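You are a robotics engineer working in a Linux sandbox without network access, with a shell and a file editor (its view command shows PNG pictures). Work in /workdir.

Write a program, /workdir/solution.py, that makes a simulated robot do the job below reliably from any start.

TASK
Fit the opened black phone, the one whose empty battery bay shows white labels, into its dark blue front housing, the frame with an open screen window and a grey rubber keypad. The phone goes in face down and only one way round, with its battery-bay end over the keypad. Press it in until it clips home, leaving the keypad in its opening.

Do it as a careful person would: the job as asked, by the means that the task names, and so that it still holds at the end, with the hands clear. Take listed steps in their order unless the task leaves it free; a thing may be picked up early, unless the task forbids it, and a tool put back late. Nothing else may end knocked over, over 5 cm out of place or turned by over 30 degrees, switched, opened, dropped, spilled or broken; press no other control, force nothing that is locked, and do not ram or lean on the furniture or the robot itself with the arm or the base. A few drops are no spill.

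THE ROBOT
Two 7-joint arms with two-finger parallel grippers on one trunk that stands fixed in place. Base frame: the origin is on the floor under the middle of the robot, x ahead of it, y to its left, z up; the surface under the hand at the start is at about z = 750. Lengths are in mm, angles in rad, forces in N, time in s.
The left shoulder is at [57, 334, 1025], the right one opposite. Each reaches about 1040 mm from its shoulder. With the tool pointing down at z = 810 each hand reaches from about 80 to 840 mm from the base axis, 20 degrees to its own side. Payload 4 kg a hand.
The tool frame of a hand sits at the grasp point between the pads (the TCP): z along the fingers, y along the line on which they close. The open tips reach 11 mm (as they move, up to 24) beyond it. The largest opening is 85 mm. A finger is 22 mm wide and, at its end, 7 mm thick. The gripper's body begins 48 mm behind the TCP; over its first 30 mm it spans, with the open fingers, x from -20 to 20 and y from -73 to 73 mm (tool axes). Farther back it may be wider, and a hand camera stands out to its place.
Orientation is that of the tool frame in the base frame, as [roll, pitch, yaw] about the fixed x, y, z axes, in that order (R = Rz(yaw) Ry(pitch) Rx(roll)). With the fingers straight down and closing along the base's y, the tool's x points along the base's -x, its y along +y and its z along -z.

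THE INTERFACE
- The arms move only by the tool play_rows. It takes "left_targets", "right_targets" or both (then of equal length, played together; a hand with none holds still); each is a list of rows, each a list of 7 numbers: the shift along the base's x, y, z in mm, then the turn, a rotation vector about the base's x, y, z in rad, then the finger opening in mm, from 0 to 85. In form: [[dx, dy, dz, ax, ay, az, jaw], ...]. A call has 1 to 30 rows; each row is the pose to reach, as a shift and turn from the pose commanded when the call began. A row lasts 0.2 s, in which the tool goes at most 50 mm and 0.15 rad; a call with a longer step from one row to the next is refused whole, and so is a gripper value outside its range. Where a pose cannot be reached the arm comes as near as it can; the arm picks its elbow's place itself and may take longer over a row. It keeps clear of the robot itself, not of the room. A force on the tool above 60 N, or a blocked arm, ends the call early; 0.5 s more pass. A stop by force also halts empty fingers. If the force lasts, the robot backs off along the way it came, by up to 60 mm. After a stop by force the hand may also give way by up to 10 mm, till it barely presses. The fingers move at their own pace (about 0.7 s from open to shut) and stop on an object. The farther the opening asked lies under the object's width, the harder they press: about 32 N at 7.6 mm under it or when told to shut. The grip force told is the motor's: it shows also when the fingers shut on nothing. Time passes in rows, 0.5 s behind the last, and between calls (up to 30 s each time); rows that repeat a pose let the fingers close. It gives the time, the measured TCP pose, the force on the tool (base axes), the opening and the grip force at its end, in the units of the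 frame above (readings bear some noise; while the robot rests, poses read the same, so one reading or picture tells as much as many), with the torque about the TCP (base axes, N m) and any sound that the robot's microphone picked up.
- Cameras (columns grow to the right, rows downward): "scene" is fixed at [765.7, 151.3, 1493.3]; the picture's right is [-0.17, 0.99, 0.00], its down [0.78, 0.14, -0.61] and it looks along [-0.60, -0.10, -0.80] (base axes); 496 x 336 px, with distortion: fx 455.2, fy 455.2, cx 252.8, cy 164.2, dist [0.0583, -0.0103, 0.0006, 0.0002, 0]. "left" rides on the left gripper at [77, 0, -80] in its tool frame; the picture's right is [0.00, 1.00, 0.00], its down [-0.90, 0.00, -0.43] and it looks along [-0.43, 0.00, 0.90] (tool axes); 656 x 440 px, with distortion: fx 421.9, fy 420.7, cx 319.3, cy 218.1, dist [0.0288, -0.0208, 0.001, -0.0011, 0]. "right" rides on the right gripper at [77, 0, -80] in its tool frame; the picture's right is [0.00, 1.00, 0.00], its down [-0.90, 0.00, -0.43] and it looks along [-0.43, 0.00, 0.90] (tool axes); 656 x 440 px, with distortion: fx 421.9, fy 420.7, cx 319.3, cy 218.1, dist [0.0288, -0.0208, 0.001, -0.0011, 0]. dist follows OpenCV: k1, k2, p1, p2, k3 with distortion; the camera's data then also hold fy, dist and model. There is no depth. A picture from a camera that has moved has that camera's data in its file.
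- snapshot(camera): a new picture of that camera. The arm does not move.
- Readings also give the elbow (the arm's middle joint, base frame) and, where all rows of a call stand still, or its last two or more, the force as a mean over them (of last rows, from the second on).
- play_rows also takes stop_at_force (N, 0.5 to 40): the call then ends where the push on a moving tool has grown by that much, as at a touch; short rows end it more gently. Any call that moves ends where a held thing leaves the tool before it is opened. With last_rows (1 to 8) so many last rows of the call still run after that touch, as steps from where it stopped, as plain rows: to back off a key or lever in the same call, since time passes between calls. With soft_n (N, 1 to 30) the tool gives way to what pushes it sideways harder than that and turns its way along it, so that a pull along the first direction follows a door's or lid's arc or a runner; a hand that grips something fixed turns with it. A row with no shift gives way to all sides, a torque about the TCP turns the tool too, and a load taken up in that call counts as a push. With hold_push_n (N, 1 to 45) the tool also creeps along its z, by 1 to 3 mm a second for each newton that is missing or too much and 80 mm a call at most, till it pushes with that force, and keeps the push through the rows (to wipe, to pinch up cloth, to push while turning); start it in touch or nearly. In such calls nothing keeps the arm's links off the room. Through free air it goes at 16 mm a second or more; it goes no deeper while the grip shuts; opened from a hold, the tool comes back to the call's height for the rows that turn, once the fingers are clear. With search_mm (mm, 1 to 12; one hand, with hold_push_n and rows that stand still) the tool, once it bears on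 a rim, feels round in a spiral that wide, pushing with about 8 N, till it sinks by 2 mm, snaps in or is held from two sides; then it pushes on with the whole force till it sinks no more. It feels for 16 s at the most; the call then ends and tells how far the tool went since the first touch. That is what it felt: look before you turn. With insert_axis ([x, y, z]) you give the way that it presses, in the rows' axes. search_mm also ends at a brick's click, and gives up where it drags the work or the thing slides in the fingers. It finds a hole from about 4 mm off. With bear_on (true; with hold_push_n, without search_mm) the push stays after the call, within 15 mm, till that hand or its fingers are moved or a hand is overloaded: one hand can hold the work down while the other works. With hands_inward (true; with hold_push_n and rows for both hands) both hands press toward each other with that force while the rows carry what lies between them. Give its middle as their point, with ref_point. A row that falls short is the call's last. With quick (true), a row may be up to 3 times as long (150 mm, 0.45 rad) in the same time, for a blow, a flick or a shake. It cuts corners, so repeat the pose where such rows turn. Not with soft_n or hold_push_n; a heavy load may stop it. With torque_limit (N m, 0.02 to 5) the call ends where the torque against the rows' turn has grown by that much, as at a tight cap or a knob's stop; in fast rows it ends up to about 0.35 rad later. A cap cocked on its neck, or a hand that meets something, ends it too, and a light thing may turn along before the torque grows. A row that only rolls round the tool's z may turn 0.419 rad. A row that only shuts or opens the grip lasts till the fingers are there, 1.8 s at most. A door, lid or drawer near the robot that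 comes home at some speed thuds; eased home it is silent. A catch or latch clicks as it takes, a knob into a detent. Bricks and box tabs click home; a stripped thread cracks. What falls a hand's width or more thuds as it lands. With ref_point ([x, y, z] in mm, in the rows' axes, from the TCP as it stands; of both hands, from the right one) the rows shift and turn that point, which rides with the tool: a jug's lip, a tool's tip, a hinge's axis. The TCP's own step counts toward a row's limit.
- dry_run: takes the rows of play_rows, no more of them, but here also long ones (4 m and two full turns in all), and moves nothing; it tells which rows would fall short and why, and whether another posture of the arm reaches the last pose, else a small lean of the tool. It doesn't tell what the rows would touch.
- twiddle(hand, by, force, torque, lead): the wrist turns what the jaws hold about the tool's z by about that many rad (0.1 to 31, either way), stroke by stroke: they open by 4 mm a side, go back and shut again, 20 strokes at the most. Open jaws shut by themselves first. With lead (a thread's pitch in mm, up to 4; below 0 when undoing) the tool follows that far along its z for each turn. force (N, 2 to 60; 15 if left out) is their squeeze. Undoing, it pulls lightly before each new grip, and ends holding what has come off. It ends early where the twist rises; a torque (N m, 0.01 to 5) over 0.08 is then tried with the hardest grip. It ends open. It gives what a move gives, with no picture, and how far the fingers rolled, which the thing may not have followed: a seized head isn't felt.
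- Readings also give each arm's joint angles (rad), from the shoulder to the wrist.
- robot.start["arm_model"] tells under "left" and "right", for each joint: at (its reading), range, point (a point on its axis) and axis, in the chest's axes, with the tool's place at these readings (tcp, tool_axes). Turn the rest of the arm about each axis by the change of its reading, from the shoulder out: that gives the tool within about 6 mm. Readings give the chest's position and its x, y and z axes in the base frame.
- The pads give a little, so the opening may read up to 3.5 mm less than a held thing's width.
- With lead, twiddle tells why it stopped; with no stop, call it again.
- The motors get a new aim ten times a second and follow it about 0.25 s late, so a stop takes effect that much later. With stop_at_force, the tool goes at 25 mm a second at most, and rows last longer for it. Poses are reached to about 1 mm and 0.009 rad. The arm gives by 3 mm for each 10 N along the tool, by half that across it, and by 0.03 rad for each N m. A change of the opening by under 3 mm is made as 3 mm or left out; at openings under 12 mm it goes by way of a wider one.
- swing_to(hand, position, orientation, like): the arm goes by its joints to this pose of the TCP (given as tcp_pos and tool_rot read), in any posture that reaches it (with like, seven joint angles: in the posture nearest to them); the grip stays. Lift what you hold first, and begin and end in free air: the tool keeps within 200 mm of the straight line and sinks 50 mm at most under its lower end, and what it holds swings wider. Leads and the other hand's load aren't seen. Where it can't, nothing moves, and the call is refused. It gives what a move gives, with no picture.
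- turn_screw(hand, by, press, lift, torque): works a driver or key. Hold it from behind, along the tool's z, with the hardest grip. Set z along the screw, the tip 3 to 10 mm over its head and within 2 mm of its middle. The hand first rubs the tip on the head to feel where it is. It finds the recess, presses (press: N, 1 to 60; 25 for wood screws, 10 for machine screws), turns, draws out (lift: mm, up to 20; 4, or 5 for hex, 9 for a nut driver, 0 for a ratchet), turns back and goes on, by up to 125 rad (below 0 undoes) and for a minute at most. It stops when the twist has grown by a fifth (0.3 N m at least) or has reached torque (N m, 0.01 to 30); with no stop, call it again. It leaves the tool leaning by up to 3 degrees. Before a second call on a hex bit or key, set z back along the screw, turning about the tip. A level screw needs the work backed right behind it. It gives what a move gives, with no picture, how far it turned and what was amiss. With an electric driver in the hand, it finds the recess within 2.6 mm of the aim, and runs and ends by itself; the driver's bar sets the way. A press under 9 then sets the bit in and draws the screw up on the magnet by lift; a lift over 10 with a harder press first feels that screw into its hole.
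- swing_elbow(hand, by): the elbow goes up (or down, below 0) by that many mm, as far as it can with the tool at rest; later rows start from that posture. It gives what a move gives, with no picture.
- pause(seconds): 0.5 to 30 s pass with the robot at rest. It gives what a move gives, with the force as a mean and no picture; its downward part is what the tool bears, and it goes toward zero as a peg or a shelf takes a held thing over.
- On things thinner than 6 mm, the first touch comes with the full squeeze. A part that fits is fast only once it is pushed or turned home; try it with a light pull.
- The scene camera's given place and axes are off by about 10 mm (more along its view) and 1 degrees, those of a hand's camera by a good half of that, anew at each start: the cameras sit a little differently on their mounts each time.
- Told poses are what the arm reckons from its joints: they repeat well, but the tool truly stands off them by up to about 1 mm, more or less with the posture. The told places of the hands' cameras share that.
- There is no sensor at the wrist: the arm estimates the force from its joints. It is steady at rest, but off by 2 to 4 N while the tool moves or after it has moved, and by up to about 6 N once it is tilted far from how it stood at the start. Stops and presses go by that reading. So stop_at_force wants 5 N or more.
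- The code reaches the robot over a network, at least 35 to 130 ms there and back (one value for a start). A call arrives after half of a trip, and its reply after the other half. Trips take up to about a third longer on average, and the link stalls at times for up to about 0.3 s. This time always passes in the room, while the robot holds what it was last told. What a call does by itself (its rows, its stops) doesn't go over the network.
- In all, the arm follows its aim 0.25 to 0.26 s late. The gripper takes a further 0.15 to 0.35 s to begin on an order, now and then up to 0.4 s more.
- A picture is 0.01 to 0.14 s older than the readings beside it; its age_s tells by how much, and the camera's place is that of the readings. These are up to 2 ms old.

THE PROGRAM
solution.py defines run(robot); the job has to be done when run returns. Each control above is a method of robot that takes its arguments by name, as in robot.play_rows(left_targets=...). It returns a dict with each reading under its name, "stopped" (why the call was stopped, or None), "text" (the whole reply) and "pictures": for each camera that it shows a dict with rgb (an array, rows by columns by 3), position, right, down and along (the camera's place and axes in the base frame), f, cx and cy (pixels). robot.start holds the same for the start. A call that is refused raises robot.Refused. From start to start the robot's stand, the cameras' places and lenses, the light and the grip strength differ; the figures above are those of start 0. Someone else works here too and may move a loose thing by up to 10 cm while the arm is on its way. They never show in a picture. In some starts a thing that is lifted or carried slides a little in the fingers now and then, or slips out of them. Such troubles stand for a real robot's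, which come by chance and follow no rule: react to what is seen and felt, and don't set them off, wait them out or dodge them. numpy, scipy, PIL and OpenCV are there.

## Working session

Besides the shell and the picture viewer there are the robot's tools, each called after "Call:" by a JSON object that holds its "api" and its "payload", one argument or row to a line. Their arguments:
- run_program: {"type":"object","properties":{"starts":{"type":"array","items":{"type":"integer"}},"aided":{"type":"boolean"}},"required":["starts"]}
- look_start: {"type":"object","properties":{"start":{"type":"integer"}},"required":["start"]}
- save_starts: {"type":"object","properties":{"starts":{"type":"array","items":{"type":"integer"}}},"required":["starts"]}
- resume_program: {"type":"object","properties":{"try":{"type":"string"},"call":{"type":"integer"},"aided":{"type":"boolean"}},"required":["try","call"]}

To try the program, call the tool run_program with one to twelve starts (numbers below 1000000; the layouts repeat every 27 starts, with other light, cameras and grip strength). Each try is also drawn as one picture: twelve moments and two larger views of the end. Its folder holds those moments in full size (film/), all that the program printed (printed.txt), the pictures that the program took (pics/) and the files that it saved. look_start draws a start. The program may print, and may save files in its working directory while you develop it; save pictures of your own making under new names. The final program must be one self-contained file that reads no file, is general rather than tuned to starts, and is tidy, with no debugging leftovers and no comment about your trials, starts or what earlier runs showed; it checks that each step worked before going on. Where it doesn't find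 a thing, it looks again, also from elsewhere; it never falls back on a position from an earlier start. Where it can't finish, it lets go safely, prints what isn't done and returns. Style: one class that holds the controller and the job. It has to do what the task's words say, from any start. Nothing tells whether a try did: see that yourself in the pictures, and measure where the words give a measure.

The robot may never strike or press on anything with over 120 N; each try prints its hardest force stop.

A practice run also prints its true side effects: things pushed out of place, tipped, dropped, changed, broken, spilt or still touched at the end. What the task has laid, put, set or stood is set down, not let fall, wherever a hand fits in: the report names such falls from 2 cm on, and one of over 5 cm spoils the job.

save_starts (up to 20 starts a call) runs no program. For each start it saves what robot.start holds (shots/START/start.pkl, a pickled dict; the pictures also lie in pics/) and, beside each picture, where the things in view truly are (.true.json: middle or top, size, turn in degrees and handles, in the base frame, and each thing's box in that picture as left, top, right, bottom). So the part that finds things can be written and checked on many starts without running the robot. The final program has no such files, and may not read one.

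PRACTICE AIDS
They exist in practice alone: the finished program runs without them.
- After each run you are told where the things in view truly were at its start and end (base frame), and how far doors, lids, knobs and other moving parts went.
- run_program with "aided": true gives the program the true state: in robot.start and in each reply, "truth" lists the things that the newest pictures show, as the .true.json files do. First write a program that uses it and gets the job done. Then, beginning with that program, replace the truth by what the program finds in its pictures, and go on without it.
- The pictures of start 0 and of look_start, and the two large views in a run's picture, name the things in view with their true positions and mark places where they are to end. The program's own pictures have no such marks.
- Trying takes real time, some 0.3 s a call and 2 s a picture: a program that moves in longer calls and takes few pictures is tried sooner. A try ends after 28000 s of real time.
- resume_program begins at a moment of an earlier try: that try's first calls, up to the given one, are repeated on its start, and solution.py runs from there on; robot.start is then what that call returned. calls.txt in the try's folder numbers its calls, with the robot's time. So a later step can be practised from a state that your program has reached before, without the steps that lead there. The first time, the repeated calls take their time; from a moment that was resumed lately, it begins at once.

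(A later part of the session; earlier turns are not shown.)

Call:
{"api": "run_program", "payload": {
  "starts": [103,105,108,111,114,115]
}}

```text
start 103: the program ran to its end; ended at 96 s after 76 calls; force stops 0; side effects: none; picture: runs/021_start103/film.png
truly, at the start (base frame, mm): phone front housing middle [410.0, 90.0, 754.0], turned 90.0 degrees; hot air station plug middle [510.0, 300.0, 783.0], turned 90.0 degrees; cream socket adaptor middle [739.0, 183.0, 841.0], turned 80.0 degrees; hot air handpiece middle [584.0, -238.0, 795.0], turned -180.0 degrees; grey phone battery middle [545.0, 150.0, 753.0], turned 172.0 degrees; red screwdriver middle [536.0, -88.0, 756.0], turned 98.0 degrees; yellow screwdriver middle [513.0, -78.0, 756.0], turned 87.0 degrees; steel power unit middle [730.0, 262.0, 786.0], turned 107.0 degrees; blue phone battery middle [605.0, 125.0, 753.0], turned -160.0 degrees; hot air station middle [545.0, -316.0, 817.0], turned -90.0 degrees; hot air heat knob middle [469.0, -302.0, 808.0], turned to -0.0 degrees (shut -120.0, open 120.0); hot air cradle middle [593.0, -238.0, 780.0], turned 90.0 degrees; board brush middle [625.0, -70.0, 758.0], turned 94.0 degrees; charging hub plug middle [510.0, 397.0, 783.0], turned 90.0 degrees; hot air station flex middle [513.0, 68.0, 757.0]; opened keypad phone middle [410.0, -50.0, 756.0], turned 90.0 degrees
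truly, at the end (base frame, mm): phone front housing middle [410.0, 91.0, 754.0], turned 90.0 degrees; opened keypad phone middle [411.0, 91.0, 759.0], turned 90.0 degrees; hot air station flex middle [513.0, 68.0, 757.0]; parts tray middle [550.0, 45.0, 759.0], turned 92.0 degrees; grey phone battery middle [545.0, 150.0, 753.0], turned 172.0 degrees; blue phone battery middle [605.0, 125.0, 753.0], turned -160.0 degrees; hot air station plug middle [510.0, 300.0, 783.0], turned 90.0 degrees; yellow screwdriver middle [513.0, -78.0, 756.0], turned 87.0 degrees; black phone charger middle [510.0, 494.0, 792.0], turned 90.0 degrees; charging hub plug middle [510.0, 397.0, 783.0], turned 90.0 degrees; red screwdriver middle [536.0, -88.0, 756.0], turned 98.0 degrees; board brush middle [625.0, -70.0, 758.0], turned 94.0 degrees; soldering station plug middle [510.0, 591.0, 783.0], turned 90.0 degrees; green flux lid middle [698.0, 28.0, 771.0], turned -100.0 degrees; flux jar middle [698.0, 28.0, 762.0], turned -100.0 degrees; cream socket adaptor middle [739.0, 183.0, 841.0], turned 80.0 degrees
truly, parts that move: hot air heat knob turns from -120 (shut) to 120 (open) degrees: -0 at the start, -0 to -0 on the way, -0 at the end
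moved P 328.6 -63.4 759.9 0.0 0.0 1.3
48 finished False -81.0 -153.2 10.6 -1.5 -0.5 1.1 
   t=55 heard=None stopped= 8 (right hand): the force on the tool changed z=785.0 w=14.0
58 gauge_tips None bench 749.24 top 10.70 err 0.41 tcp 777.63 
79 insert True -0.9 1.6 14.1 -0.3 0.2 0.1 snap=False
   t=82 heard=snap stopped= z=780.1 w=46.3
83 press None  snap=True
86 pull_test True G 0.0 -0.1 -17.3 0.7 -0.1 0.1 
94 finished True 0.5 1.0 13.8 0.0 -0.0 -0.1 
The phone is clipped into its housing.

start 105: the program ran to its end; ended at 107 s after 77 calls; force stops 0; side effects: none; picture: runs/021_start105/film.png
truly, at the start (base frame, mm): phone front housing middle [410.0, 90.0, 754.0], turned 90.0 degrees; hot air station plug middle [510.0, 300.0, 783.0], turned 90.0 degrees; hot air station middle [545.0, -316.0, 817.0], turned -90.0 degrees; hot air heat knob middle [469.0, -302.0, 808.0], turned to -0.0 degrees (shut -120.0, open 120.0); hot air handpiece middle [584.0, -238.0, 795.0], turned -180.0 degrees; charging hub plug middle [510.0, 397.0, 783.0], turned 90.0 degrees; hot air switch middle [474.0, -345.0, 807.0], turned to 12.0 degrees (shut 12.0, open -12.0); grey phone battery middle [545.0, 150.0, 753.0], turned 172.0 degrees; hot air cradle middle [593.0, -238.0, 780.0], turned 90.0 degrees; red screwdriver middle [536.0, -88.0, 756.0], turned 98.0 degrees; yellow screwdriver middle [513.0, -78.0, 756.0], turned 87.0 degrees; cream socket adaptor middle [739.0, 183.0, 841.0], turned 80.0 degrees; steel power unit middle [730.0, 261.0, 786.0], turned 107.0 degrees; blue phone battery middle [605.0, 125.0, 753.0], turned -160.0 degrees; board brush middle [625.0, -70.0, 758.0], turned 94.0 degrees; hot air station flex middle [513.0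, 68.0, 757.0]
truly, at the end (base frame, mm): phone front housing middle [410.0, 91.0, 754.0], turned 90.0 degrees; opened keypad phone middle [410.0, 91.0, 759.0], turned 90.0 degrees; rubber keypad middle [441.0, 91.0, 751.0], turned 90.0 degrees; hot air station flex middle [513.0, 68.0, 757.0]; parts tray middle [550.0, 45.0, 759.0], turned 92.0 degrees; grey phone battery middle [545.0, 150.0, 753.0], turned 172.0 degrees; blue phone battery middle [605.0, 125.0, 753.0], turned -160.0 degrees; hot air station plug middle [510.0, 300.0, 783.0], turned 90.0 degrees; yellow screwdriver middle [513.0, -78.0, 756.0], turned 87.0 degrees; charging hub plug middle [510.0, 397.0, 783.0], turned 90.0 degrees; red screwdriver middle [536.0, -88.0, 756.0], turned 98.0 degrees; board brush middle [625.0, -70.0, 758.0], turned 94.0 degrees; green flux lid middle [698.0, 28.0, 771.0], turned -100.0 degrees; flux jar middle [698.0, 28.0, 762.0], turned -100.0 degrees; cream socket adaptor middle [739.0, 183.0, 841.0], turned 80.0 degrees; board shield middle [695.0, -80.0, 752.0], turned 93.0 degrees
truly, parts that move: hot air heat knob turns from -120 (shut) to 120 (open) degrees: -0 at the start, -0 to -0 on the way, -0 at the end; hot air switch turns from 12 (shut) to -12 (open) degrees: 12 at the start, 12 to 12 on the way, 12 at the end
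moved P 340.0 -84.2 759.7 0.0 0.0 -121.3
51 finished False -69.3 -173.5 10.3 -1.0 0.0 -121.1 
65 gauge_tips None bench 749.12 top 10.63 err 0.21 tcp 777.25 
88 insert True -1.3 1.6 13.8 0.2 0.1 0.0 snap=False
   t=91 heard=snap, click stopped= z=779.4 w=46.4
92 press None  snap=True
96 pull_test True G -0.2 -0.3 -17.5 0.2 -0.0 -0.0 
105 finished True -0.0 1.0 13.9 0.0 0.1 -0.0 
The phone is clipped into its housing.

start 108: the program ran to its end; ended at 143 s after 110 calls; force stops 0; side effects: keypad was pushed out of place; picture: runs/021_start108/film.png
truly, at the start (base frame, mm): phone front housing middle [410.0, 140.0, 754.0], turned 90.0 degrees; hot air station middle [545.0, -266.0, 817.0], turned -90.0 degrees; hot air heat knob middle [469.0, -252.0, 808.0], turned to -0.0 degrees (shut -120.0, open 120.0); hot air handpiece middle [584.0, -188.0, 795.0], turned -180.0 degrees; hot air station plug middle [510.0, 350.0, 783.0], turned 90.0 degrees; hot air switch middle [474.0, -295.0, 807.0], turned to 12.0 degrees (shut 12.0, open -12.0); charging hub plug middle [510.0, 447.0, 783.0], turned 90.0 degrees; hot air cradle middle [593.0, -188.0, 780.0], turned 90.0 degrees; red screwdriver middle [536.0, -38.0, 756.0], turned 98.0 degrees; yellow screwdriver middle [513.0, -28.0, 756.0], turned 87.0 degrees; black phone charger middle [510.0, 544.0, 792.0], turned 90.0 degrees; board brush middle [625.0, -20.0, 758.0], turned 94.0 degrees; opened keypad phone middle [410.0, 0.0, 756.0], turned 90.0 degrees; loudspeaker module middle [705.0, -105.0, 752.0], turned 140.0 degrees; grey phone battery middle [545.0, 200.0, 753.0], turned 172.0 degrees; cracked phone shell middle [702.0, -65.0, 753.0], turned 91.0 degrees
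truly, at the end (base frame, mm): phone front housing middle [325.0, 134.0, 754.0], turned -71.0 degrees; opened keypad phone middle [325.0, 134.0, 759.0], turned -70.0 degrees; rubber keypad middle [296.0, 124.0, 751.0], turned -70.0 degrees; hot air station flex middle [513.0, 118.0, 757.0]; parts tray middle [550.0, 95.0, 759.0], turned 92.0 degrees; grey phone battery middle [545.0, 200.0, 753.0], turned 172.0 degrees; charging hub plug middle [510.0, 447.0, 783.0], turned 90.0 degrees; hot air station plug middle [510.0, 350.0, 783.0], turned 90.0 degrees; black phone charger middle [510.0, 544.0, 792.0], turned 90.0 degrees; yellow screwdriver middle [513.0, -28.0, 756.0], turned 87.0 degrees; blue phone battery middle [605.0, 175.0, 753.0], turned -160.0 degrees; red screwdriver middle [536.0, -38.0, 756.0], turned 98.0 degrees; board brush middle [625.0, -20.0, 758.0], turned 94.0 degrees; green flux lid middle [698.0, 78.0, 771.0], turned -100.0 degrees; flux jar middle [698.0, 78.0, 762.0], turned -100.0 degrees; soldering station flex middle [569.0, 693.0, 766.0]
truly, parts that move: hot air heat knob turns from -120 (shut) to 120 (open) degrees: -0 at the start, -0 to -0 on the way, -0 at the end; hot air switch turns from 12 (shut) to -12 (open) degrees: 12 at the start, 12 to 12 on the way, 12 at the end
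moved H 326.5 133.2 747.7 0.0 0.0 -159.9
52 finished False -0.4 -140.1 10.7 -1.3 -0.3 -0.2 
62 gauge_tips None bench 747.66 top 10.84 err 1.35 tcp 777.15 
Trying again: the housing is no longer where it was seen.
   t=78 heard=None stopped= 5 (right hand): the force on the tool changed z=777.1 w=46.4
103 finished False -34.4 153.7 10.5 -1.4 -0.2 159.9 
126 insert True -1.8 2.1 14.3 -0.0 0.1 0.1 snap=False
   t=128 heard=snap, click stopped= z=779.4 w=46.8
130 press None  snap=True
133 pull_test True G 0.1 0.7 -18.4 -0.4 -0.6 0.2 
   t=136 heard=None stopped= 4 (right hand): the force on the tool changed z=779.9 w=46.8
142 finished True 0.6 -0.0 13.7 -0.6 -0.1 -0.3 
The phone is clipped into its housing.

start 111: the program ran to its end; ended at 138 s after 120 calls; force stops 0; side effects: keypad was pushed out of place; picture: runs/021_start111/film.png
truly, at the start (base frame, mm): phone front housing middle [410.0, 140.0, 754.0], turned 90.0 degrees; hot air handpiece middle [584.0, -188.0, 795.0], turned -180.0 degrees; hot air station plug middle [510.0, 350.0, 783.0], turned 90.0 degrees; hot air station middle [545.0, -266.0, 817.0], turned -90.0 degrees; red screwdriver middle [536.0, -38.0, 756.0], turned 98.0 degrees; charging hub plug middle [510.0, 447.0, 783.0], turned 90.0 degrees; hot air heat knob middle [469.0, -252.0, 808.0], turned to -0.0 degrees (shut -120.0, open 120.0); yellow screwdriver middle [513.0, -28.0, 756.0], turned 87.0 degrees; hot air cradle middle [593.0, -188.0, 780.0], turned 90.0 degrees; board brush middle [625.0, -20.0, 758.0], turned 94.0 degrees; hot air switch middle [474.0, -295.0, 807.0], turned to 12.0 degrees (shut 12.0, open -12.0); black phone charger middle [510.0, 544.0, 792.0], turned 90.0 degrees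; opened keypad phone middle [410.0, 0.0, 756.0], turned 90.0 degrees; loudspeaker module middle [705.0, -105.0, 752.0], turned 140.0 degrees; cracked phone shell middle [702.0, -65.0, 753.0], turned 91.0 degrees; board shield middle [695.0, -30.0, 752.0], turned 93.0 degrees
truly, at the end (base frame, mm): phone front housing middle [385.0, 211.0, 754.0], turned 124.0 degrees; opened keypad phone middle [385.0, 211.0, 759.0], turned 124.0 degrees; rubber keypad middle [410.0, 228.0, 751.0], turned 124.0 degrees; hot air station flex middle [513.0, 118.0, 757.0]; hot air station plug middle [510.0, 350.0, 783.0], turned 90.0 degrees; grey phone battery middle [545.0, 200.0, 753.0], turned 172.0 degrees; parts tray middle [550.0, 95.0, 759.0], turned 92.0 degrees; blue phone battery middle [605.0, 175.0, 753.0], turned -160.0 degrees; charging hub plug middle [510.0, 447.0, 783.0], turned 90.0 degrees; black phone charger middle [510.0, 544.0, 792.0], turned 90.0 degrees; yellow screwdriver middle [513.0, -28.0, 756.0], turned 87.0 degrees; red screwdriver middle [536.0, -38.0, 756.0], turned 98.0 degrees; soldering station plug middle [510.0, 641.0, 783.0], turned 90.0 degrees; cream socket adaptor middle [739.0, 233.0, 841.0], turned 80.0 degrees; green flux lid middle [698.0, 78.0, 771.0], turned -100.0 degrees; flux jar middle [698.0, 78.0, 762.0], turned -100.0 degrees
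truly, parts that move: hot air heat knob turns from -120 (shut) to 120 (open) degrees: -0 at the start, -0 to -0 on the way, -0 at the end; hot air switch turns from 12 (shut) to -12 (open) degrees: 12 at the start, 12 to 12 on the way, 12 at the end
moved H 384.6 209.9 747.7 0.0 0.0 34.1
45 finished False -0.1 -139.7 10.9 -1.3 0.2 -0.0 
55 gauge_tips None bench 747.71 top 10.88 err 1.23 tcp 777.11 
Trying again: the housing is no longer where it was seen.
87 finished False -95.6 -188.6 10.7 -0.9 0.1 -33.8 
   t=97 heard=None stopped= 7 (right hand): the held thing left the tool; z=790.6 w=37.6
Trying again: the phone slipped out of the fingers.
102 finished False -40.2 -115.6 13.1 -0.2 -3.0 -16.0 
122 insert True -2.1 1.7 13.8 -0.1 0.0 0.1 snap=False
   t=124 heard=snap, click stopped= z=779.8 w=46.4
125 press None  snap=True
129 pull_test True G -0.8 0.3 -19.1 0.1 0.2 -0.3 
137 finished True 0.8 0.8 13.7 -0.0 0.2 0.1 
The phone is clipped into its housing.

start 114: the program ran to its end; ended at 91 s after 77 calls; force stops 0; side effects: none; picture: runs/021_start114/film.png
truly, at the start (base frame, mm): phone front housing middle [410.0, 140.0, 754.0], turned 90.0 degrees; hot air station plug middle [510.0, 350.0, 783.0], turned 90.0 degrees; charging hub plug middle [510.0, 447.0, 783.0], turned 90.0 degrees; yellow screwdriver middle [513.0, -28.0, 756.0], turned 87.0 degrees; red screwdriver middle [536.0, -38.0, 756.0], turned 98.0 degrees; opened keypad phone middle [410.0, 0.0, 756.0], turned 90.0 degrees; hot air heat knob middle [469.0, -252.0, 808.0], turned to -0.0 degrees (shut -120.0, open 120.0); hot air handpiece middle [584.0, -188.0, 795.0], turned -180.0 degrees; cream socket adaptor middle [739.0, 233.0, 841.0], turned 80.0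 degrees; hot air station middle [545.0, -266.0, 817.0], turned -90.0 degrees; grey phone battery middle [545.0, 200.0, 753.0], turned 172.0 degrees; black phone charger middle [510.0, 544.0, 792.0], turned 90.0 degrees; steel power unit middle [730.0, 311.0, 786.0], turned 107.0 degrees; board brush middle [625.0, -20.0, 758.0], turned 94.0 degrees; hot air switch middle [474.0, -295.0, 807.0], turned to 12.0 degrees (shut 12.0, open -12.0); parts tray middle [550.0, 95.0, 759.0], turned 92.0 degrees
truly, at the end (base frame, mm): phone front housing middle [411.0, 140.0, 754.0], turned 90.0 degrees; opened keypad phone middle [411.0, 140.0, 759.0], turned 90.0 degrees; rubber keypad middle [441.0, 139.0, 751.0], turned 90.0 degrees; hot air station flex middle [513.0, 118.0, 757.0]; parts tray middle [550.0, 95.0, 759.0], turned 92.0 degrees; grey phone battery middle [545.0, 200.0, 753.0], turned 172.0 degrees; blue phone battery middle [605.0, 175.0, 753.0], turned -160.0 degrees; hot air station plug middle [510.0, 350.0, 783.0], turned 90.0 degrees; yellow screwdriver middle [513.0, -28.0, 756.0], turned 87.0 degrees; charging hub plug middle [510.0, 447.0, 783.0], turned 90.0 degrees; red screwdriver middle [536.0, -38.0, 756.0], turned 98.0 degrees; black phone charger middle [510.0, 544.0, 792.0], turned 90.0 degrees; board brush middle [625.0, -20.0, 758.0], turned 94.0 degrees; green flux lid middle [698.0, 78.0, 771.0], turned -100.0 degrees; flux jar middle [698.0, 78.0, 762.0], turned -100.0 degrees; cream socket adaptor middle [739.0, 233.0, 841.0], turned 80.0 degrees
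truly, parts that move: hot air heat knob turns from -120 (shut) to 120 (open) degrees: -0 at the start, -0 to -0 on the way, -0 at the end; hot air switch turns from 12 (shut) to -12 (open) degrees: 12 at the start, 12 to 12 on the way, 12 at the end
moved P 349.3 -7.0 759.8 0.0 0.0 31.0
44 finished False -60.8 -148.0 10.5 -1.2 -0.1 31.5 
   t=51 heard=None stopped= 8 (right hand): the force on the tool changed z=785.3 w=14.4
54 gauge_tips None bench 749.18 top 10.31 err 1.11 tcp 777.88 
74 insert True -1.0 1.6 13.5 -0.1 -0.2 0.1 snap=False
   t=76 heard=snap, click stopped= z=780.3 w=46.4
77 press None  snap=True
81 pull_test True G -0.4 0.6 -18.3 0.5 0.2 0.1 
89 finished True 0.3 -0.2 13.9 -0.1 -0.0 0.1 
The phone is clipped into its housing.

start 115: the program ran to its end; ended at 175 s after 114 calls; force stops 0; side effects: keypad was pushed out of place; picture: runs/021_start115/film.png
truly, at the start (base frame, mm): phone front housing middle [410.0, 40.0, 754.0], turned 90.0 degrees; hot air station middle [545.0, -366.0, 817.0], turned -90.0 degrees; hot air heat knob middle [469.0, -352.0, 808.0], turned to -0.0 degrees (shut -120.0, open 120.0); hot air switch middle [474.0, -395.0, 807.0], turned to 12.0 degrees (shut 12.0, open -12.0); hot air handpiece middle [584.0, -288.0, 795.0], turned -180.0 degrees; hot air station plug middle [510.0, 250.0, 783.0], turned 90.0 degrees; grey phone battery middle [545.0, 100.0, 753.0], turned 172.0 degrees; hot air cradle middle [593.0, -288.0, 780.0], turned 90.0 degrees; blue phone battery middle [605.0, 75.0, 753.0], turned -160.0 degrees; hot air station flex middle [513.0, 18.0, 757.0]; cream socket adaptor middle [739.0, 133.0, 841.0], turned 80.0 degrees; rubber keypad middle [441.0, 40.0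, 751.0], turned 90.0 degrees; parts tray middle [550.0, -5.0, 759.0], turned 92.0 degrees; red screwdriver middle [536.0, -138.0, 756.0], turned 98.0 degrees; yellow screwdriver middle [513.0, -128.0, 756.0], turned 87.0 degrees; charging hub plug middle [510.0, 347.0, 783.0], turned 90.0 degrees
truly, at the end (base frame, mm): phone front housing middle [336.0, 74.0, 754.0], turned -143.0 degrees; opened keypad phone middle [336.0, 74.0, 759.0], turned -143.0 degrees; rubber keypad middle [317.0, 99.0, 751.0], turned -143.0 degrees; hot air station flex middle [513.0, 18.0, 757.0]; grey phone battery middle [545.0, 100.0, 753.0], turned 172.0 degrees; black phone charger middle [510.0, 444.0, 792.0], turned 90.0 degrees; hot air station plug middle [510.0, 250.0, 783.0], turned 90.0 degrees; parts tray middle [550.0, -5.0, 759.0], turned 92.0 degrees; charging hub plug middle [510.0, 347.0, 783.0], turned 90.0 degrees; soldering station plug middle [510.0, 541.0, 783.0], turned 90.0 degrees; blue phone battery middle [605.0, 75.0, 753.0], turned -160.0 degrees; yellow screwdriver middle [513.0, -128.0, 756.0], turned 87.0 degrees; red screwdriver middle [536.0, -138.0, 756.0], turned 98.0 degrees; soldering station flex middle [569.0, 593.0, 766.0]; board brush middle [625.0, -120.0, 758.0], turned 94.0 degrees; alcohol dispenser middle [700.0, 500.0, 784.0], turned 90.0 degrees
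truly, parts that move: hot air heat knob turns from -120 (shut) to 120 (open) degrees: -0 at the start, -0 to -0 on the way, -0 at the end; hot air switch turns from 12 (shut) to -12 (open) degrees: 12 at the start, 12 to 12 on the way, 12 at the end
moved P 354.1 -132.4 760.5 0.0 0.0 -139.9
moved H 335.8 72.9 749.6 0.0 0.0 126.9
75 finished False -55.5 -173.0 10.7 -1.0 0.0 -139.9 
89 gauge_tips None bench 749.62 top 10.76 err -0.13 tcp 777.53 
Trying again: the housing is no longer where it was seen.
137 finished False -175.3 108.8 10.7 -1.2 -0.1 92.8 
158 insert True -2.0 1.7 14.0 -0.4 0.1 -0.2 snap=False
   t=160 heard=snap stopped= z=779.2 w=46.2
162 press None  snap=True
165 pull_test True G 0.4 -0.5 -16.1 0.1 0.1 0.1 
174 finished True 0.5 0.0 13.4 -0.1 -0.2 0.1 
The phone is clipped into its housing.
```

```bash
cd /workdir && wc clean.py && cp clean.py solution.py && cat clean.py | sed -n 1,420p
```

```text
  750  4267 35323 clean.py
"""Fit the opened phone into its front housing and press it home.

The right hand does the job and finds both parts with its own camera, by fitting
models of their edges to its pictures. Lengths are in mm, angles in rad.

Poses are 4x4 matrices. The phone's frame sits in the middle of its back, the
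housing's in the middle of its underside; x points to the battery bay or to the
keypad, z points up. A hand's frame sits at its TCP with z against the fingers.
"""
from itertools import combinations, product
from types import SimpleNamespace

import cv2
import numpy as np
from numpy.linalg import inv, norm
from scipy.optimize import least_squares
from scipy.spatial.transform import Rotation

BENCH_Z = 750.0
PHONE_HALF_LENGTH, PHONE_HALF_WIDTH, PHONE_HEIGHT = 57.0, 23.5, 10.7
RIM_HEIGHT = 7.3
SEATED_HEIGHT = 13.3            # of the phone's back, once it lies in the housing
CARRY_HEIGHT = 24.0             # of the phone's back
BESIDE = 66.0                   # the held phone leaves the housing in view from here
GRIP_DEPTH = 4.4                # of the tips under the phone's back: they stay above the rim
JAW_WIDE, JAW_OPEN, JAW_GRIP, JAW_NARROW = 85.0, 62.0, 37.0, 14.0
PRESS_FORCES = (15, 22, 30)     # N
ARM_STIFFNESS = 1.8             # N per mm, along the fingers
ATTEMPTS = 30

SURVEY_PLACES = [(370, 20, 1020), (370, 120, 970), (370, -100, 970),
                 (470, 20, 1000), (280, 20, 970), (370, -220, 1020)]
CALIBRATION_VIEWS = [(-50, 0, 150, 0, 0), (-60, -30, 100, 0, 0.6), (-60, 30, 100, 0, -0.6),
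                     (-10, 0, 100, 0.45, 0), (-90, 0, 100, -0.3, 0)]    # x, y, z, pitch, yaw
CLOSE_VIEWS = [(0, 0, 75, 0), (-30, 25, 110, -0.1), (30, -25, 130, 0.25)]    # x, y, z, pitch

# How far a fit may stray from its guess: along x, y, z and about x, y, z.
FREE = (5, 5, 5, 0.15, 0.1, 0.15)
LEVEL = (5, 5, 5, 0.005, 0.005, 0.15)
ON_BENCH = (5, 5, 0.05, 0.001, 0.001, 0.1)
NEARLY_KNOWN = (3, 3, 0.05, 0.001, 0.001, 0.003)


# ---------------------------------------------------------------- geometry

def pose(x=0.0, y=0.0, z=0.0, roll=0.0, pitch=0.0, yaw=0.0):
    matrix = np.eye(4)
    matrix[:3, :3] = Rotation.from_euler("xyz", [roll, pitch, yaw]).as_matrix()
    matrix[:3, 3] = x, y, z
    return matrix


def numbers(matrix):
    """x, y, z, roll, pitch and yaw of a pose."""
    return np.r_[matrix[:3, 3], Rotation.from_matrix(matrix[:3, :3]).as_euler("xyz")]


def level(matrix, z):
    """The same place and heading, lying flat at height z."""
    x, y, _, _, _, yaw = numbers(matrix)
    return pose(x, y, z, yaw=yaw)


def transform(matrix, points):
    return points @ matrix[:3, :3].T + matrix[:3, 3]


def finger_reach(jaw):
    """How far the tips stand out beyond the TCP; the fingers swing forward as they close."""
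    return np.sqrt(57.2 ** 2 - (jaw / 2 - 4.9) ** 2) - 32.4


def plane_grid(low, high, z, cell):
    x, y = np.meshgrid(np.arange(low[0], high[0], cell), np.arange(low[1], high[1], cell),
                       indexing="ij")
    return np.stack([x, y, np.full_like(x, z)], -1)


# ---------------------------------------------------------------- edge models

def contour(name, xs, ys, radius, rings, outside=1, hole=False):
    """Points round a rounded rectangle, each given on several (height, inset) rings.

    The ring that forms the silhouette is chosen per picture. `outside` is +1 where
    the picture is brighter outside the contour, -1 where it is darker there and 0
    where it may be either.
    """
    centres = np.array([(xs[1] - radius, ys[1] - radius), (xs[0] + radius, ys[1] - radius),
                        (xs[0] + radius, ys[0] + radius), (xs[1] - radius, ys[0] + radius)])
    spots = []
    for side, (start, end) in enumerate(zip(np.roll(centres, 1, 0), centres)):
        straight = np.linspace(start, end, int(norm(end - start) / 2.2) + 1)[1:-1]
        spots += [(*centre, side) for centre in straight]
        spots += [(*end, side + (k + 0.5) / 6) for k in range(6 if radius else 0)]
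    spots = np.array(spots)
    angle = spots[:, 2] * np.pi / 2
    normals = np.c_[np.cos(angle), np.sin(angle), 0 * angle]
    rings = (rings * 4)[:4]
    points = np.stack([spots * (1, 1, 0) + (radius - inset) * normals + (0, 0, z)
                       for z, inset in rings], 1)
    return [(name, p, n, outside, -1 if hole else 1) for p, n in zip(points, normals)]


def edge_model(edges, doubtful=None, **traits):
    """`doubtful` names the group that helps to find a part but hardly counts in a fine fit.
    `proof` gives, for each telling group, the share that has to match and its play in mm."""
    group, points, normals, outside, outward = map(np.array, zip(*edges))
    return SimpleNamespace(group=group, points=points, normals=normals, outside=outside,
                           outward=outward, trust=np.where(group == doubtful, 0.03, 1), **traits)


def away_from_cable_notch(edges):
    """Leaves out the housing's keypad end, whose notched wall gives no clean edge."""
    return [edge for edge in edges if edge[2][0] < 0.1]


PHONE = edge_model(
    contour("body", (-57, 57), (-23.5, 23.5), 6.4, [(0, 0), (-10.1, 0)])
    + contour("label", (4.87, 22.04), (1.42, 15.04), 0, [(-5.66, 0)], -1)
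    + contour("label", (4.87, 22.04), (-15.04, -1.42), 0, [(-5.66, 0)], -1)
    + contour("label", (25.85, 46), (-15, 15), 0, [(-5.66, 0)], -1)
    + contour("lens", (-45.15, -38.8), (-11.15, -4.8), 3.17, [(0.4, 0)], 0),
    name="phone", blue=False, height=PHONE_HEIGHT, spread=FREE, doubtful="body",
    proof={"label": (0.75, 0)})

RIM_EDGES = away_from_cable_notch(contour(
    "body", (-59.65, 59.65), (-26.15, 26.15), 8.4, [(0.3, 0.2), (2.4, 0), (6.4, 0), (7.3, 0.6)]))
RIM = edge_model(RIM_EDGES, blue=True)
HOUSING = edge_model(
    RIM_EDGES
    + contour("window", (-37.75, -6.4), (-12.2, 12.2), 0, [(0.5, 0), (1.1, 0)], -1, hole=True)
    + contour("keypad", (7.9, 54), (-21, 21), 0, [(2.45, 0)], -1),
    name="housing with its keypad", blue=True, height=0.0, spread=LEVEL, doubtful="keypad",
    proof={"body": (0.5, 0), "window": (0.7, 0), "keypad": (0.4, 1.2)})


# ---------------------------------------------------------------- pictures

def make_view(picture, mount, hand, jaw):
    """A picture, white-balanced on the bench, with its camera and a mask of the fingers."""
    told = np.eye(4)
    told[:3, :3] = Rotation.from_matrix(
        np.array([picture["right"], picture["down"], picture["along"]]).T).as_matrix()
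    told[:3, 3] = picture["position"]
    rgb = picture["rgb"].astype(np.float32)
    brightness = rgb.mean(2)
    low, high = np.percentile(brightness, (60, 90))
    white = np.median(rgb[(brightness >= low) & (brightness <= high)], 0) + 1
    red, green, blue = cv2.split(cv2.GaussianBlur(rgb / white, (0, 0), 0.7))
    view = SimpleNamespace(
        grey=(red + green) / 2, blueness=(blue - red) / (blue + red + 0.1),
        told=told, camera=told @ mount, dist=picture.get("dist", np.zeros(5)),
        focal=np.array([picture["f"], picture.get("fy", picture["f"])]),
        centre=np.array([picture["cx"], picture["cy"]]), clear=np.zeros(red.shape, np.uint8))
    view.clear[4:-4, 4:-4] = 1
    pad, tip = jaw / 2, -finger_reach(jaw)
    boxes = [((-12, 12), (pad - 0.7, pad + 9), (tip - 3, tip + 38)),
             ((-9, 9), (pad + 4, pad + 19), (tip + 14, tip + 45)),
             ((-21, 21), (pad - 6, pad + 32), (tip + 38, tip + 70))]
    for box, side in product(boxes, (-1, 1)):
        corners = project(view, transform(hand, np.array(list(product(*box))) * (1, side, 1)))
        cv2.fillConvexPoly(view.clear, cv2.convexHull(corners.round().astype(np.int32)), 0)
    return view


def project(view, points):
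    local = transform(inv(view.camera), points)
    depth = np.maximum(local[..., 2], 1.0)
    x, y = local[..., 0] / depth, local[..., 1] / depth
    k1, k2, p1, p2, k3 = view.dist
    r2 = np.minimum(x * x + y * y, 1.5)
    gain = 1 + r2 * (k1 + r2 * (k2 + r2 * k3))
    u = x * gain + 2 * p1 * x * y + p2 * (r2 + 2 * x * x)
    v = y * gain + 2 * p2 * x * y + p1 * (r2 + 2 * y * y)
    return np.stack([u, v], -1) * view.focal + view.centre


def in_pixels(view, place, lengths):
    return np.round(np.multiply(lengths, view.focal[0] / norm((place - view.camera)[:3, 3])))


def sample(image, pixels):
    grid = np.array(pixels, np.float32, ndmin=3)
    values = cv2.remap(image, grid, None, cv2.INTER_LINEAR, borderMode=cv2.BORDER_REPLICATE)
    return values.reshape(pixels.shape[:-1])


def summit(before, at, after):
    """Where the parabola through three samples peaks, counted from the middle one."""
    return np.clip(0.5 * (before - after) / np.minimum(before - 2 * at + after, -1e-9), -1, 1)


# ---------------------------------------------------------------- finding parts

def match_edges(view, model, place, reach):
    """Looks for each edge point of the model within `reach` pixels across its edge."""
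    pixels = project(view, transform(place, model.points))
    further = model.points[:, 0] + np.cross(model.normals, (0, 0, 0.2))
    along = project(view, transform(place, further)) - pixels[:, 0]
    along /= norm(along, axis=1, keepdims=True) + 1e-9
    across = along[:, ::-1] * (1, -1)
    each = np.arange(len(pixels))
    ring = ((pixels * across[:, None]).sum(2) * model.outward[:, None]).argmax(1)
    points, pixels = model.points[each, ring], pixels[each, ring]

    steps = np.arange(-reach - 1.5, reach + 1.6, 0.5)
    line = pixels[:, None] + steps[:, None] * across[:, None]
    grey = np.mean([sample(view.grey, line + k * along[:, None]) for k in (-1.5, -0.5, 0.5, 1.5)], 0)
    rise = (grey[:, 4:] + grey[:, 3:-1] - grey[:, 1:-3] - grey[:, :-4]) / 2
    rise = np.where(model.outside[:, None], rise * model.outside[:, None], abs(rise))
    inside, outside = (
        np.max([sample(view.blueness, line[:, 2:-2] + k * across[:, None]) for k in ks], 0) > 0.08
        for ks in ((-2, -3, -4), (3,)))
    right_colour = (model.group != "body")[:, None] | (inside == model.blue) & ~(inside & outside)
    best = (rise * right_colour)[:, 1:-1].argmax(1) + 1
    before, at, after = (rise[each, best + k] for k in (-1, 0, 1))
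    offset = steps[best + 2] + 0.5 * summit(before, at, after)
    target = pixels + offset[:, None] * across

    seen = sample(view.clear, pixels) > 0
    found = seen & right_colour[each, best] & (at > 0.03) & (at >= before) & (at >= after)
    return SimpleNamespace(points=points, target=target, across=across, seen=seen, found=found,
                           hit=found & (abs(offset) < reach - 0.8))


def fit(view, model, guess, spread, reaches=(2.5, 1.2, 0.5), fine=True):
    """The pose near `guess` that lays the model on the picture's edges.

    The edges are sought within each of the `reaches` (mm) in turn. A seventh unknown
    takes up the spread of bright areas into dark ones.
    """
    prior = 1 / np.square([*spread, 0.5])
    nudges = np.diag([1e-2, 1e-2, 1e-2, 1e-4, 1e-4, 1e-4, 1e-2])
    trust = model.trust if fine else 1
    change = np.zeros(7)

    def misses(change, edges):
        pixels = project(view, transform(guess @ pose(*change[:6]), edges.points))
        return ((pixels - edges.target) * edges.across).sum(1) + change[6] * model.outside

    for reach in np.maximum(in_pixels(view, guess, reaches), 2):
        edges = match_edges(view, model, guess @ pose(*change[:6]), reach)
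        for softness in (0.6 * reach, 0.3 * reach, 0.2 * reach):
            miss = misses(change, edges)
            slopes = np.array([(misses(change + n, edges) - miss) / n.sum() for n in nudges])
            weighted = slopes * edges.found * trust / (1 + (miss / softness) ** 2)
            change -= np.linalg.solve(weighted @ slopes.T + np.diag(prior),
                                      weighted @ miss + prior * change)
    return guess @ pose(*change[:6])


def fit_rim(view, guess):
    """The housing's pose near `guess` by its rim alone, or None if its window end doesn't show."""
    place = fit(view, RIM, guess, NEARLY_KNOWN)
    window_end = match_edges(view, RIM, place, 2).hit[RIM.normals[:, 0] < -0.5]
    return place if window_end.mean() > 0.5 else None


def proven(view, model, place):
    """Whether enough of each telling feature is in view and lies where the model has it."""
    for name, (share, play) in model.proof.items():
        edges = match_edges(view, model, place, 2 + in_pixels(view, place, play))
        group = model.group == name
        if edges.hit[group].sum() < share * max(edges.seen[group].sum(), group.sum() / 2):
            return False
    return True


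def candidates(view, model, bench, cell=2.0, count=6):
    """Likely poses of a part lying on the bench, at any heading, best first."""
    eye = view.camera[:3, 3]
    middle = eye + view.camera[:3, 2] * (bench - eye[2]) / view.camera[2, 2]
    span = eye[2] - bench + 40
    grid = plane_grid(middle - span, middle + span, bench + 7, cell)
    pixels = project(view, grid)
    top = cv2.GaussianBlur(np.log(sample(view.grey, pixels) + 0.15), (0, 0), 1.0)
    slope = np.stack(np.gradient(top), -1)
    slope *= sample(view.clear, pixels)[..., None] / (norm(slope, axis=2, keepdims=True) + 0.04)

    half = int(68 / cell)
    telling = np.isin(model.group, ["body", *model.proof])
    peaks = []
    for yaw in np.radians(np.arange(0, 360, 5)):
        turn = pose(yaw=yaw)
        cells = (transform(turn, model.points[telling, 0])[:, :2] / cell).round().astype(int) + half
        normals = transform(turn, model.normals * model.outside[:, None])[telling, :2]
        stencil = np.zeros((2 * half + 1, 2 * half + 1, 2), np.float32)
        np.add.at(stencil, tuple(cells.T), normals)
        score = cv2.matchTemplate(slope, stencil, cv2.TM_CCORR)
        row, column = np.unravel_index(score.argmax(), score.shape)
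        peaks.append((score.max(), *grid[row + half, column + half, :2], yaw))
    return [pose(x, y, bench + model.height, yaw=yaw) for _, x, y, yaw in sorted(peaks)[::-1][:count]]


def locate(view, model, bench, guess=None):
    """The pose of a part in this picture, or None."""
    def guesses():
        if guess is not None:
            yield guess
        yield from candidates(view, model, bench)

    for start in guesses():
        rough = fit(view, model, start, model.spread, (5, 4, 2.5, 1.5), fine=False)
        place = fit(view, model, rough, model.spread)
        if proven(view, model, place):
            return place
    return None


# ---------------------------------------------------------------- camera mount

def bench_texture(view, grid):
    """The bench's speckles seen from straight above, and where bare bench shows."""
    smooth = cv2.medianBlur(np.clip(view.grey * 150, 0, 255).astype(np.uint8), 15)
    bare = cv2.erode((smooth > 90).astype(np.uint8), np.ones((9, 9), np.uint8), borderValue=0)
    pixels = project(view, grid)
    top = np.log(sample(view.grey, pixels) + 0.03)
    return cv2.GaussianBlur(top, (0, 0), 0.8) - cv2.GaussianBlur(top, (0, 0), 4), sample(bare, pixels)


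def match_patches(first, second, reach, half=14):
    """Cells of the same speckles in two textures, as an array [match, texture, axis]."""
    usable = cv2.erode(first[1] & second[1], np.ones((2 * half + 1,) * 2, np.uint8), borderValue=0)
    margin = half + reach
    matches = []
    for r, c in product(*(range(margin, size - margin, half) for size in usable.shape)):
        if not usable[r, c]:
            continue
        score = cv2.matchTemplate(second[0][r - margin:r + margin + 1, c - margin:c + margin + 1],
                                  first[0][r - half:r + half + 1, c - half:c + half + 1],
                                  cv2.TM_CCOEFF_NORMED)
        i, j = np.unravel_index(score.argmax(), score.shape)
        if score[i, j] > 0.7 and 0 < i < 2 * reach and 0 < j < 2 * reach:
            matches.append([(r, c), (r + i - reach + summit(*score[i - 1:i + 2, j]),
                                     c + j - reach + summit(*score[i, j - 1:j + 2]))])
    return np.reshape(matches, (-1, 2, 2))


def solve_mount(views, middle, cell=0.8):
    """The camera's offset on its mount and the bench's height that make all views of the
    bench agree, or None if they can't be made to."""
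    def gaps(unknowns, pair):
        spots = []
        for view, rays in pair:
            camera = view.told @ pose(*unknowns[:6])
            rays = rays @ camera[:3, :3].T
            drop = (BENCH_Z + unknowns[6] - camera[2, 3]) / rays[:, 2:]
            spots.append(camera[:2, 3] + rays[:, :2] * drop)
        return spots[0] - spots[1]

    def errors(unknowns, pairs):
        return np.concatenate([gaps(unknowns, p).ravel() / np.sqrt(len(p[0][1])) / 0.3 for p in pairs]
                              + [unknowns / (8, 8, 8, 0.02, 0.02, 0.02, 1)])

    unknowns = np.zeros(7)
    for reach in (24, 4):
        grid = plane_grid(middle[:2] - 190, middle[:2] + (110, 190), BENCH_Z + unknowns[6], cell)
        for view in views:
            view.camera = view.told @ pose(*unknowns[:6])
            view.texture = bench_texture(view, grid)
        pairs = []
        for two in combinations(views, 2):
            cells = match_patches(two[0].texture, two[1].texture, reach)
            spots = grid[0, 0] + cell * np.pad(cells, ((0, 0), (0, 0), (0, 1)))
            pairs.append([(v, transform(inv(v.camera), spots[:, k])) for k, v in enumerate(two)])
        for limit in (np.inf, 3, 1.5):
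            close = [norm(gaps(unknowns, pair), axis=1) < limit for pair in pairs]
            pairs = [[(view, rays[keep]) for view, rays in pair]
                     for pair, keep in zip(pairs, close) if keep.sum() > 5]
            if len(pairs) < len(views):
                return None
            unknowns = least_squares(errors, unknowns, args=(pairs,),
                                     x_scale=(1, 1, 1, 0.005, 0.005, 0.005, 1)).x
    if np.median(np.concatenate([norm(gaps(unknowns, pair), axis=1) for pair in pairs])) > 0.5:
        return None
    return pose(*unknowns[:6]), BENCH_Z + unknowns[6]


# ---------------------------------------------------------------- controller and job

class PhoneFitter:
    """Raises RuntimeError for a setback worth another attempt, LookupError to give up."""

    def __init__(self, robot):
        self.robot = robot
        self.readings = robot.start
        self.jaw = JAW_WIDE
        self.yaw = 0.0                  # of the hand, counted on through full turns
        self.mount = np.eye(4)
        self.bench = BENCH_Z
        self.phone = self.housing = None
        self.in_hand = None             # the phone's pose in the hand, while it is held
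        self.tip_error = None           # how much lower the tips stand than the camera has them
        self.rest = None                # where the phone lay on the bench
        self.home = None                # where the housing lay before the phone came over it
        self.snapped = False            # the clips were heard
        self.clipped = False            # the housing stayed on the lifted phone

    # ---- arm and camera

    def hand(self, side="right"):
        tool = pose(*self.readings[side + "_tcp_pos"], *self.readings[side + "_tool_rot"])
        return tool @ pose(pitch=np.pi)

    def note(self, reply):
        self.readings = reply
        self.snapped |= "snap" in str(reply.get("heard"))
        if self.in_hand is not None and reply["right_grip_width"] < 2 * PHONE_HALF_WIDTH - 4:
            self.phone, self.in_hand = self.hand() @ self.in_hand, None
            raise RuntimeError("the phone slipped out of the fingers")

    def play(self, rows, **options):
        """Plays rows of [shift, turn]; tells whether they ran to their end."""
        self.note(self.robot.play_rows(
            right_targets=[[*map(float, row), self.jaw] for row in rows], **options))
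        return not self.readings["stopped"]

    def move(self, *targets, step=40.0, **options):
        """Moves the hand through these poses; tells whether nothing stopped it."""
        here = numbers(self.hand())
```

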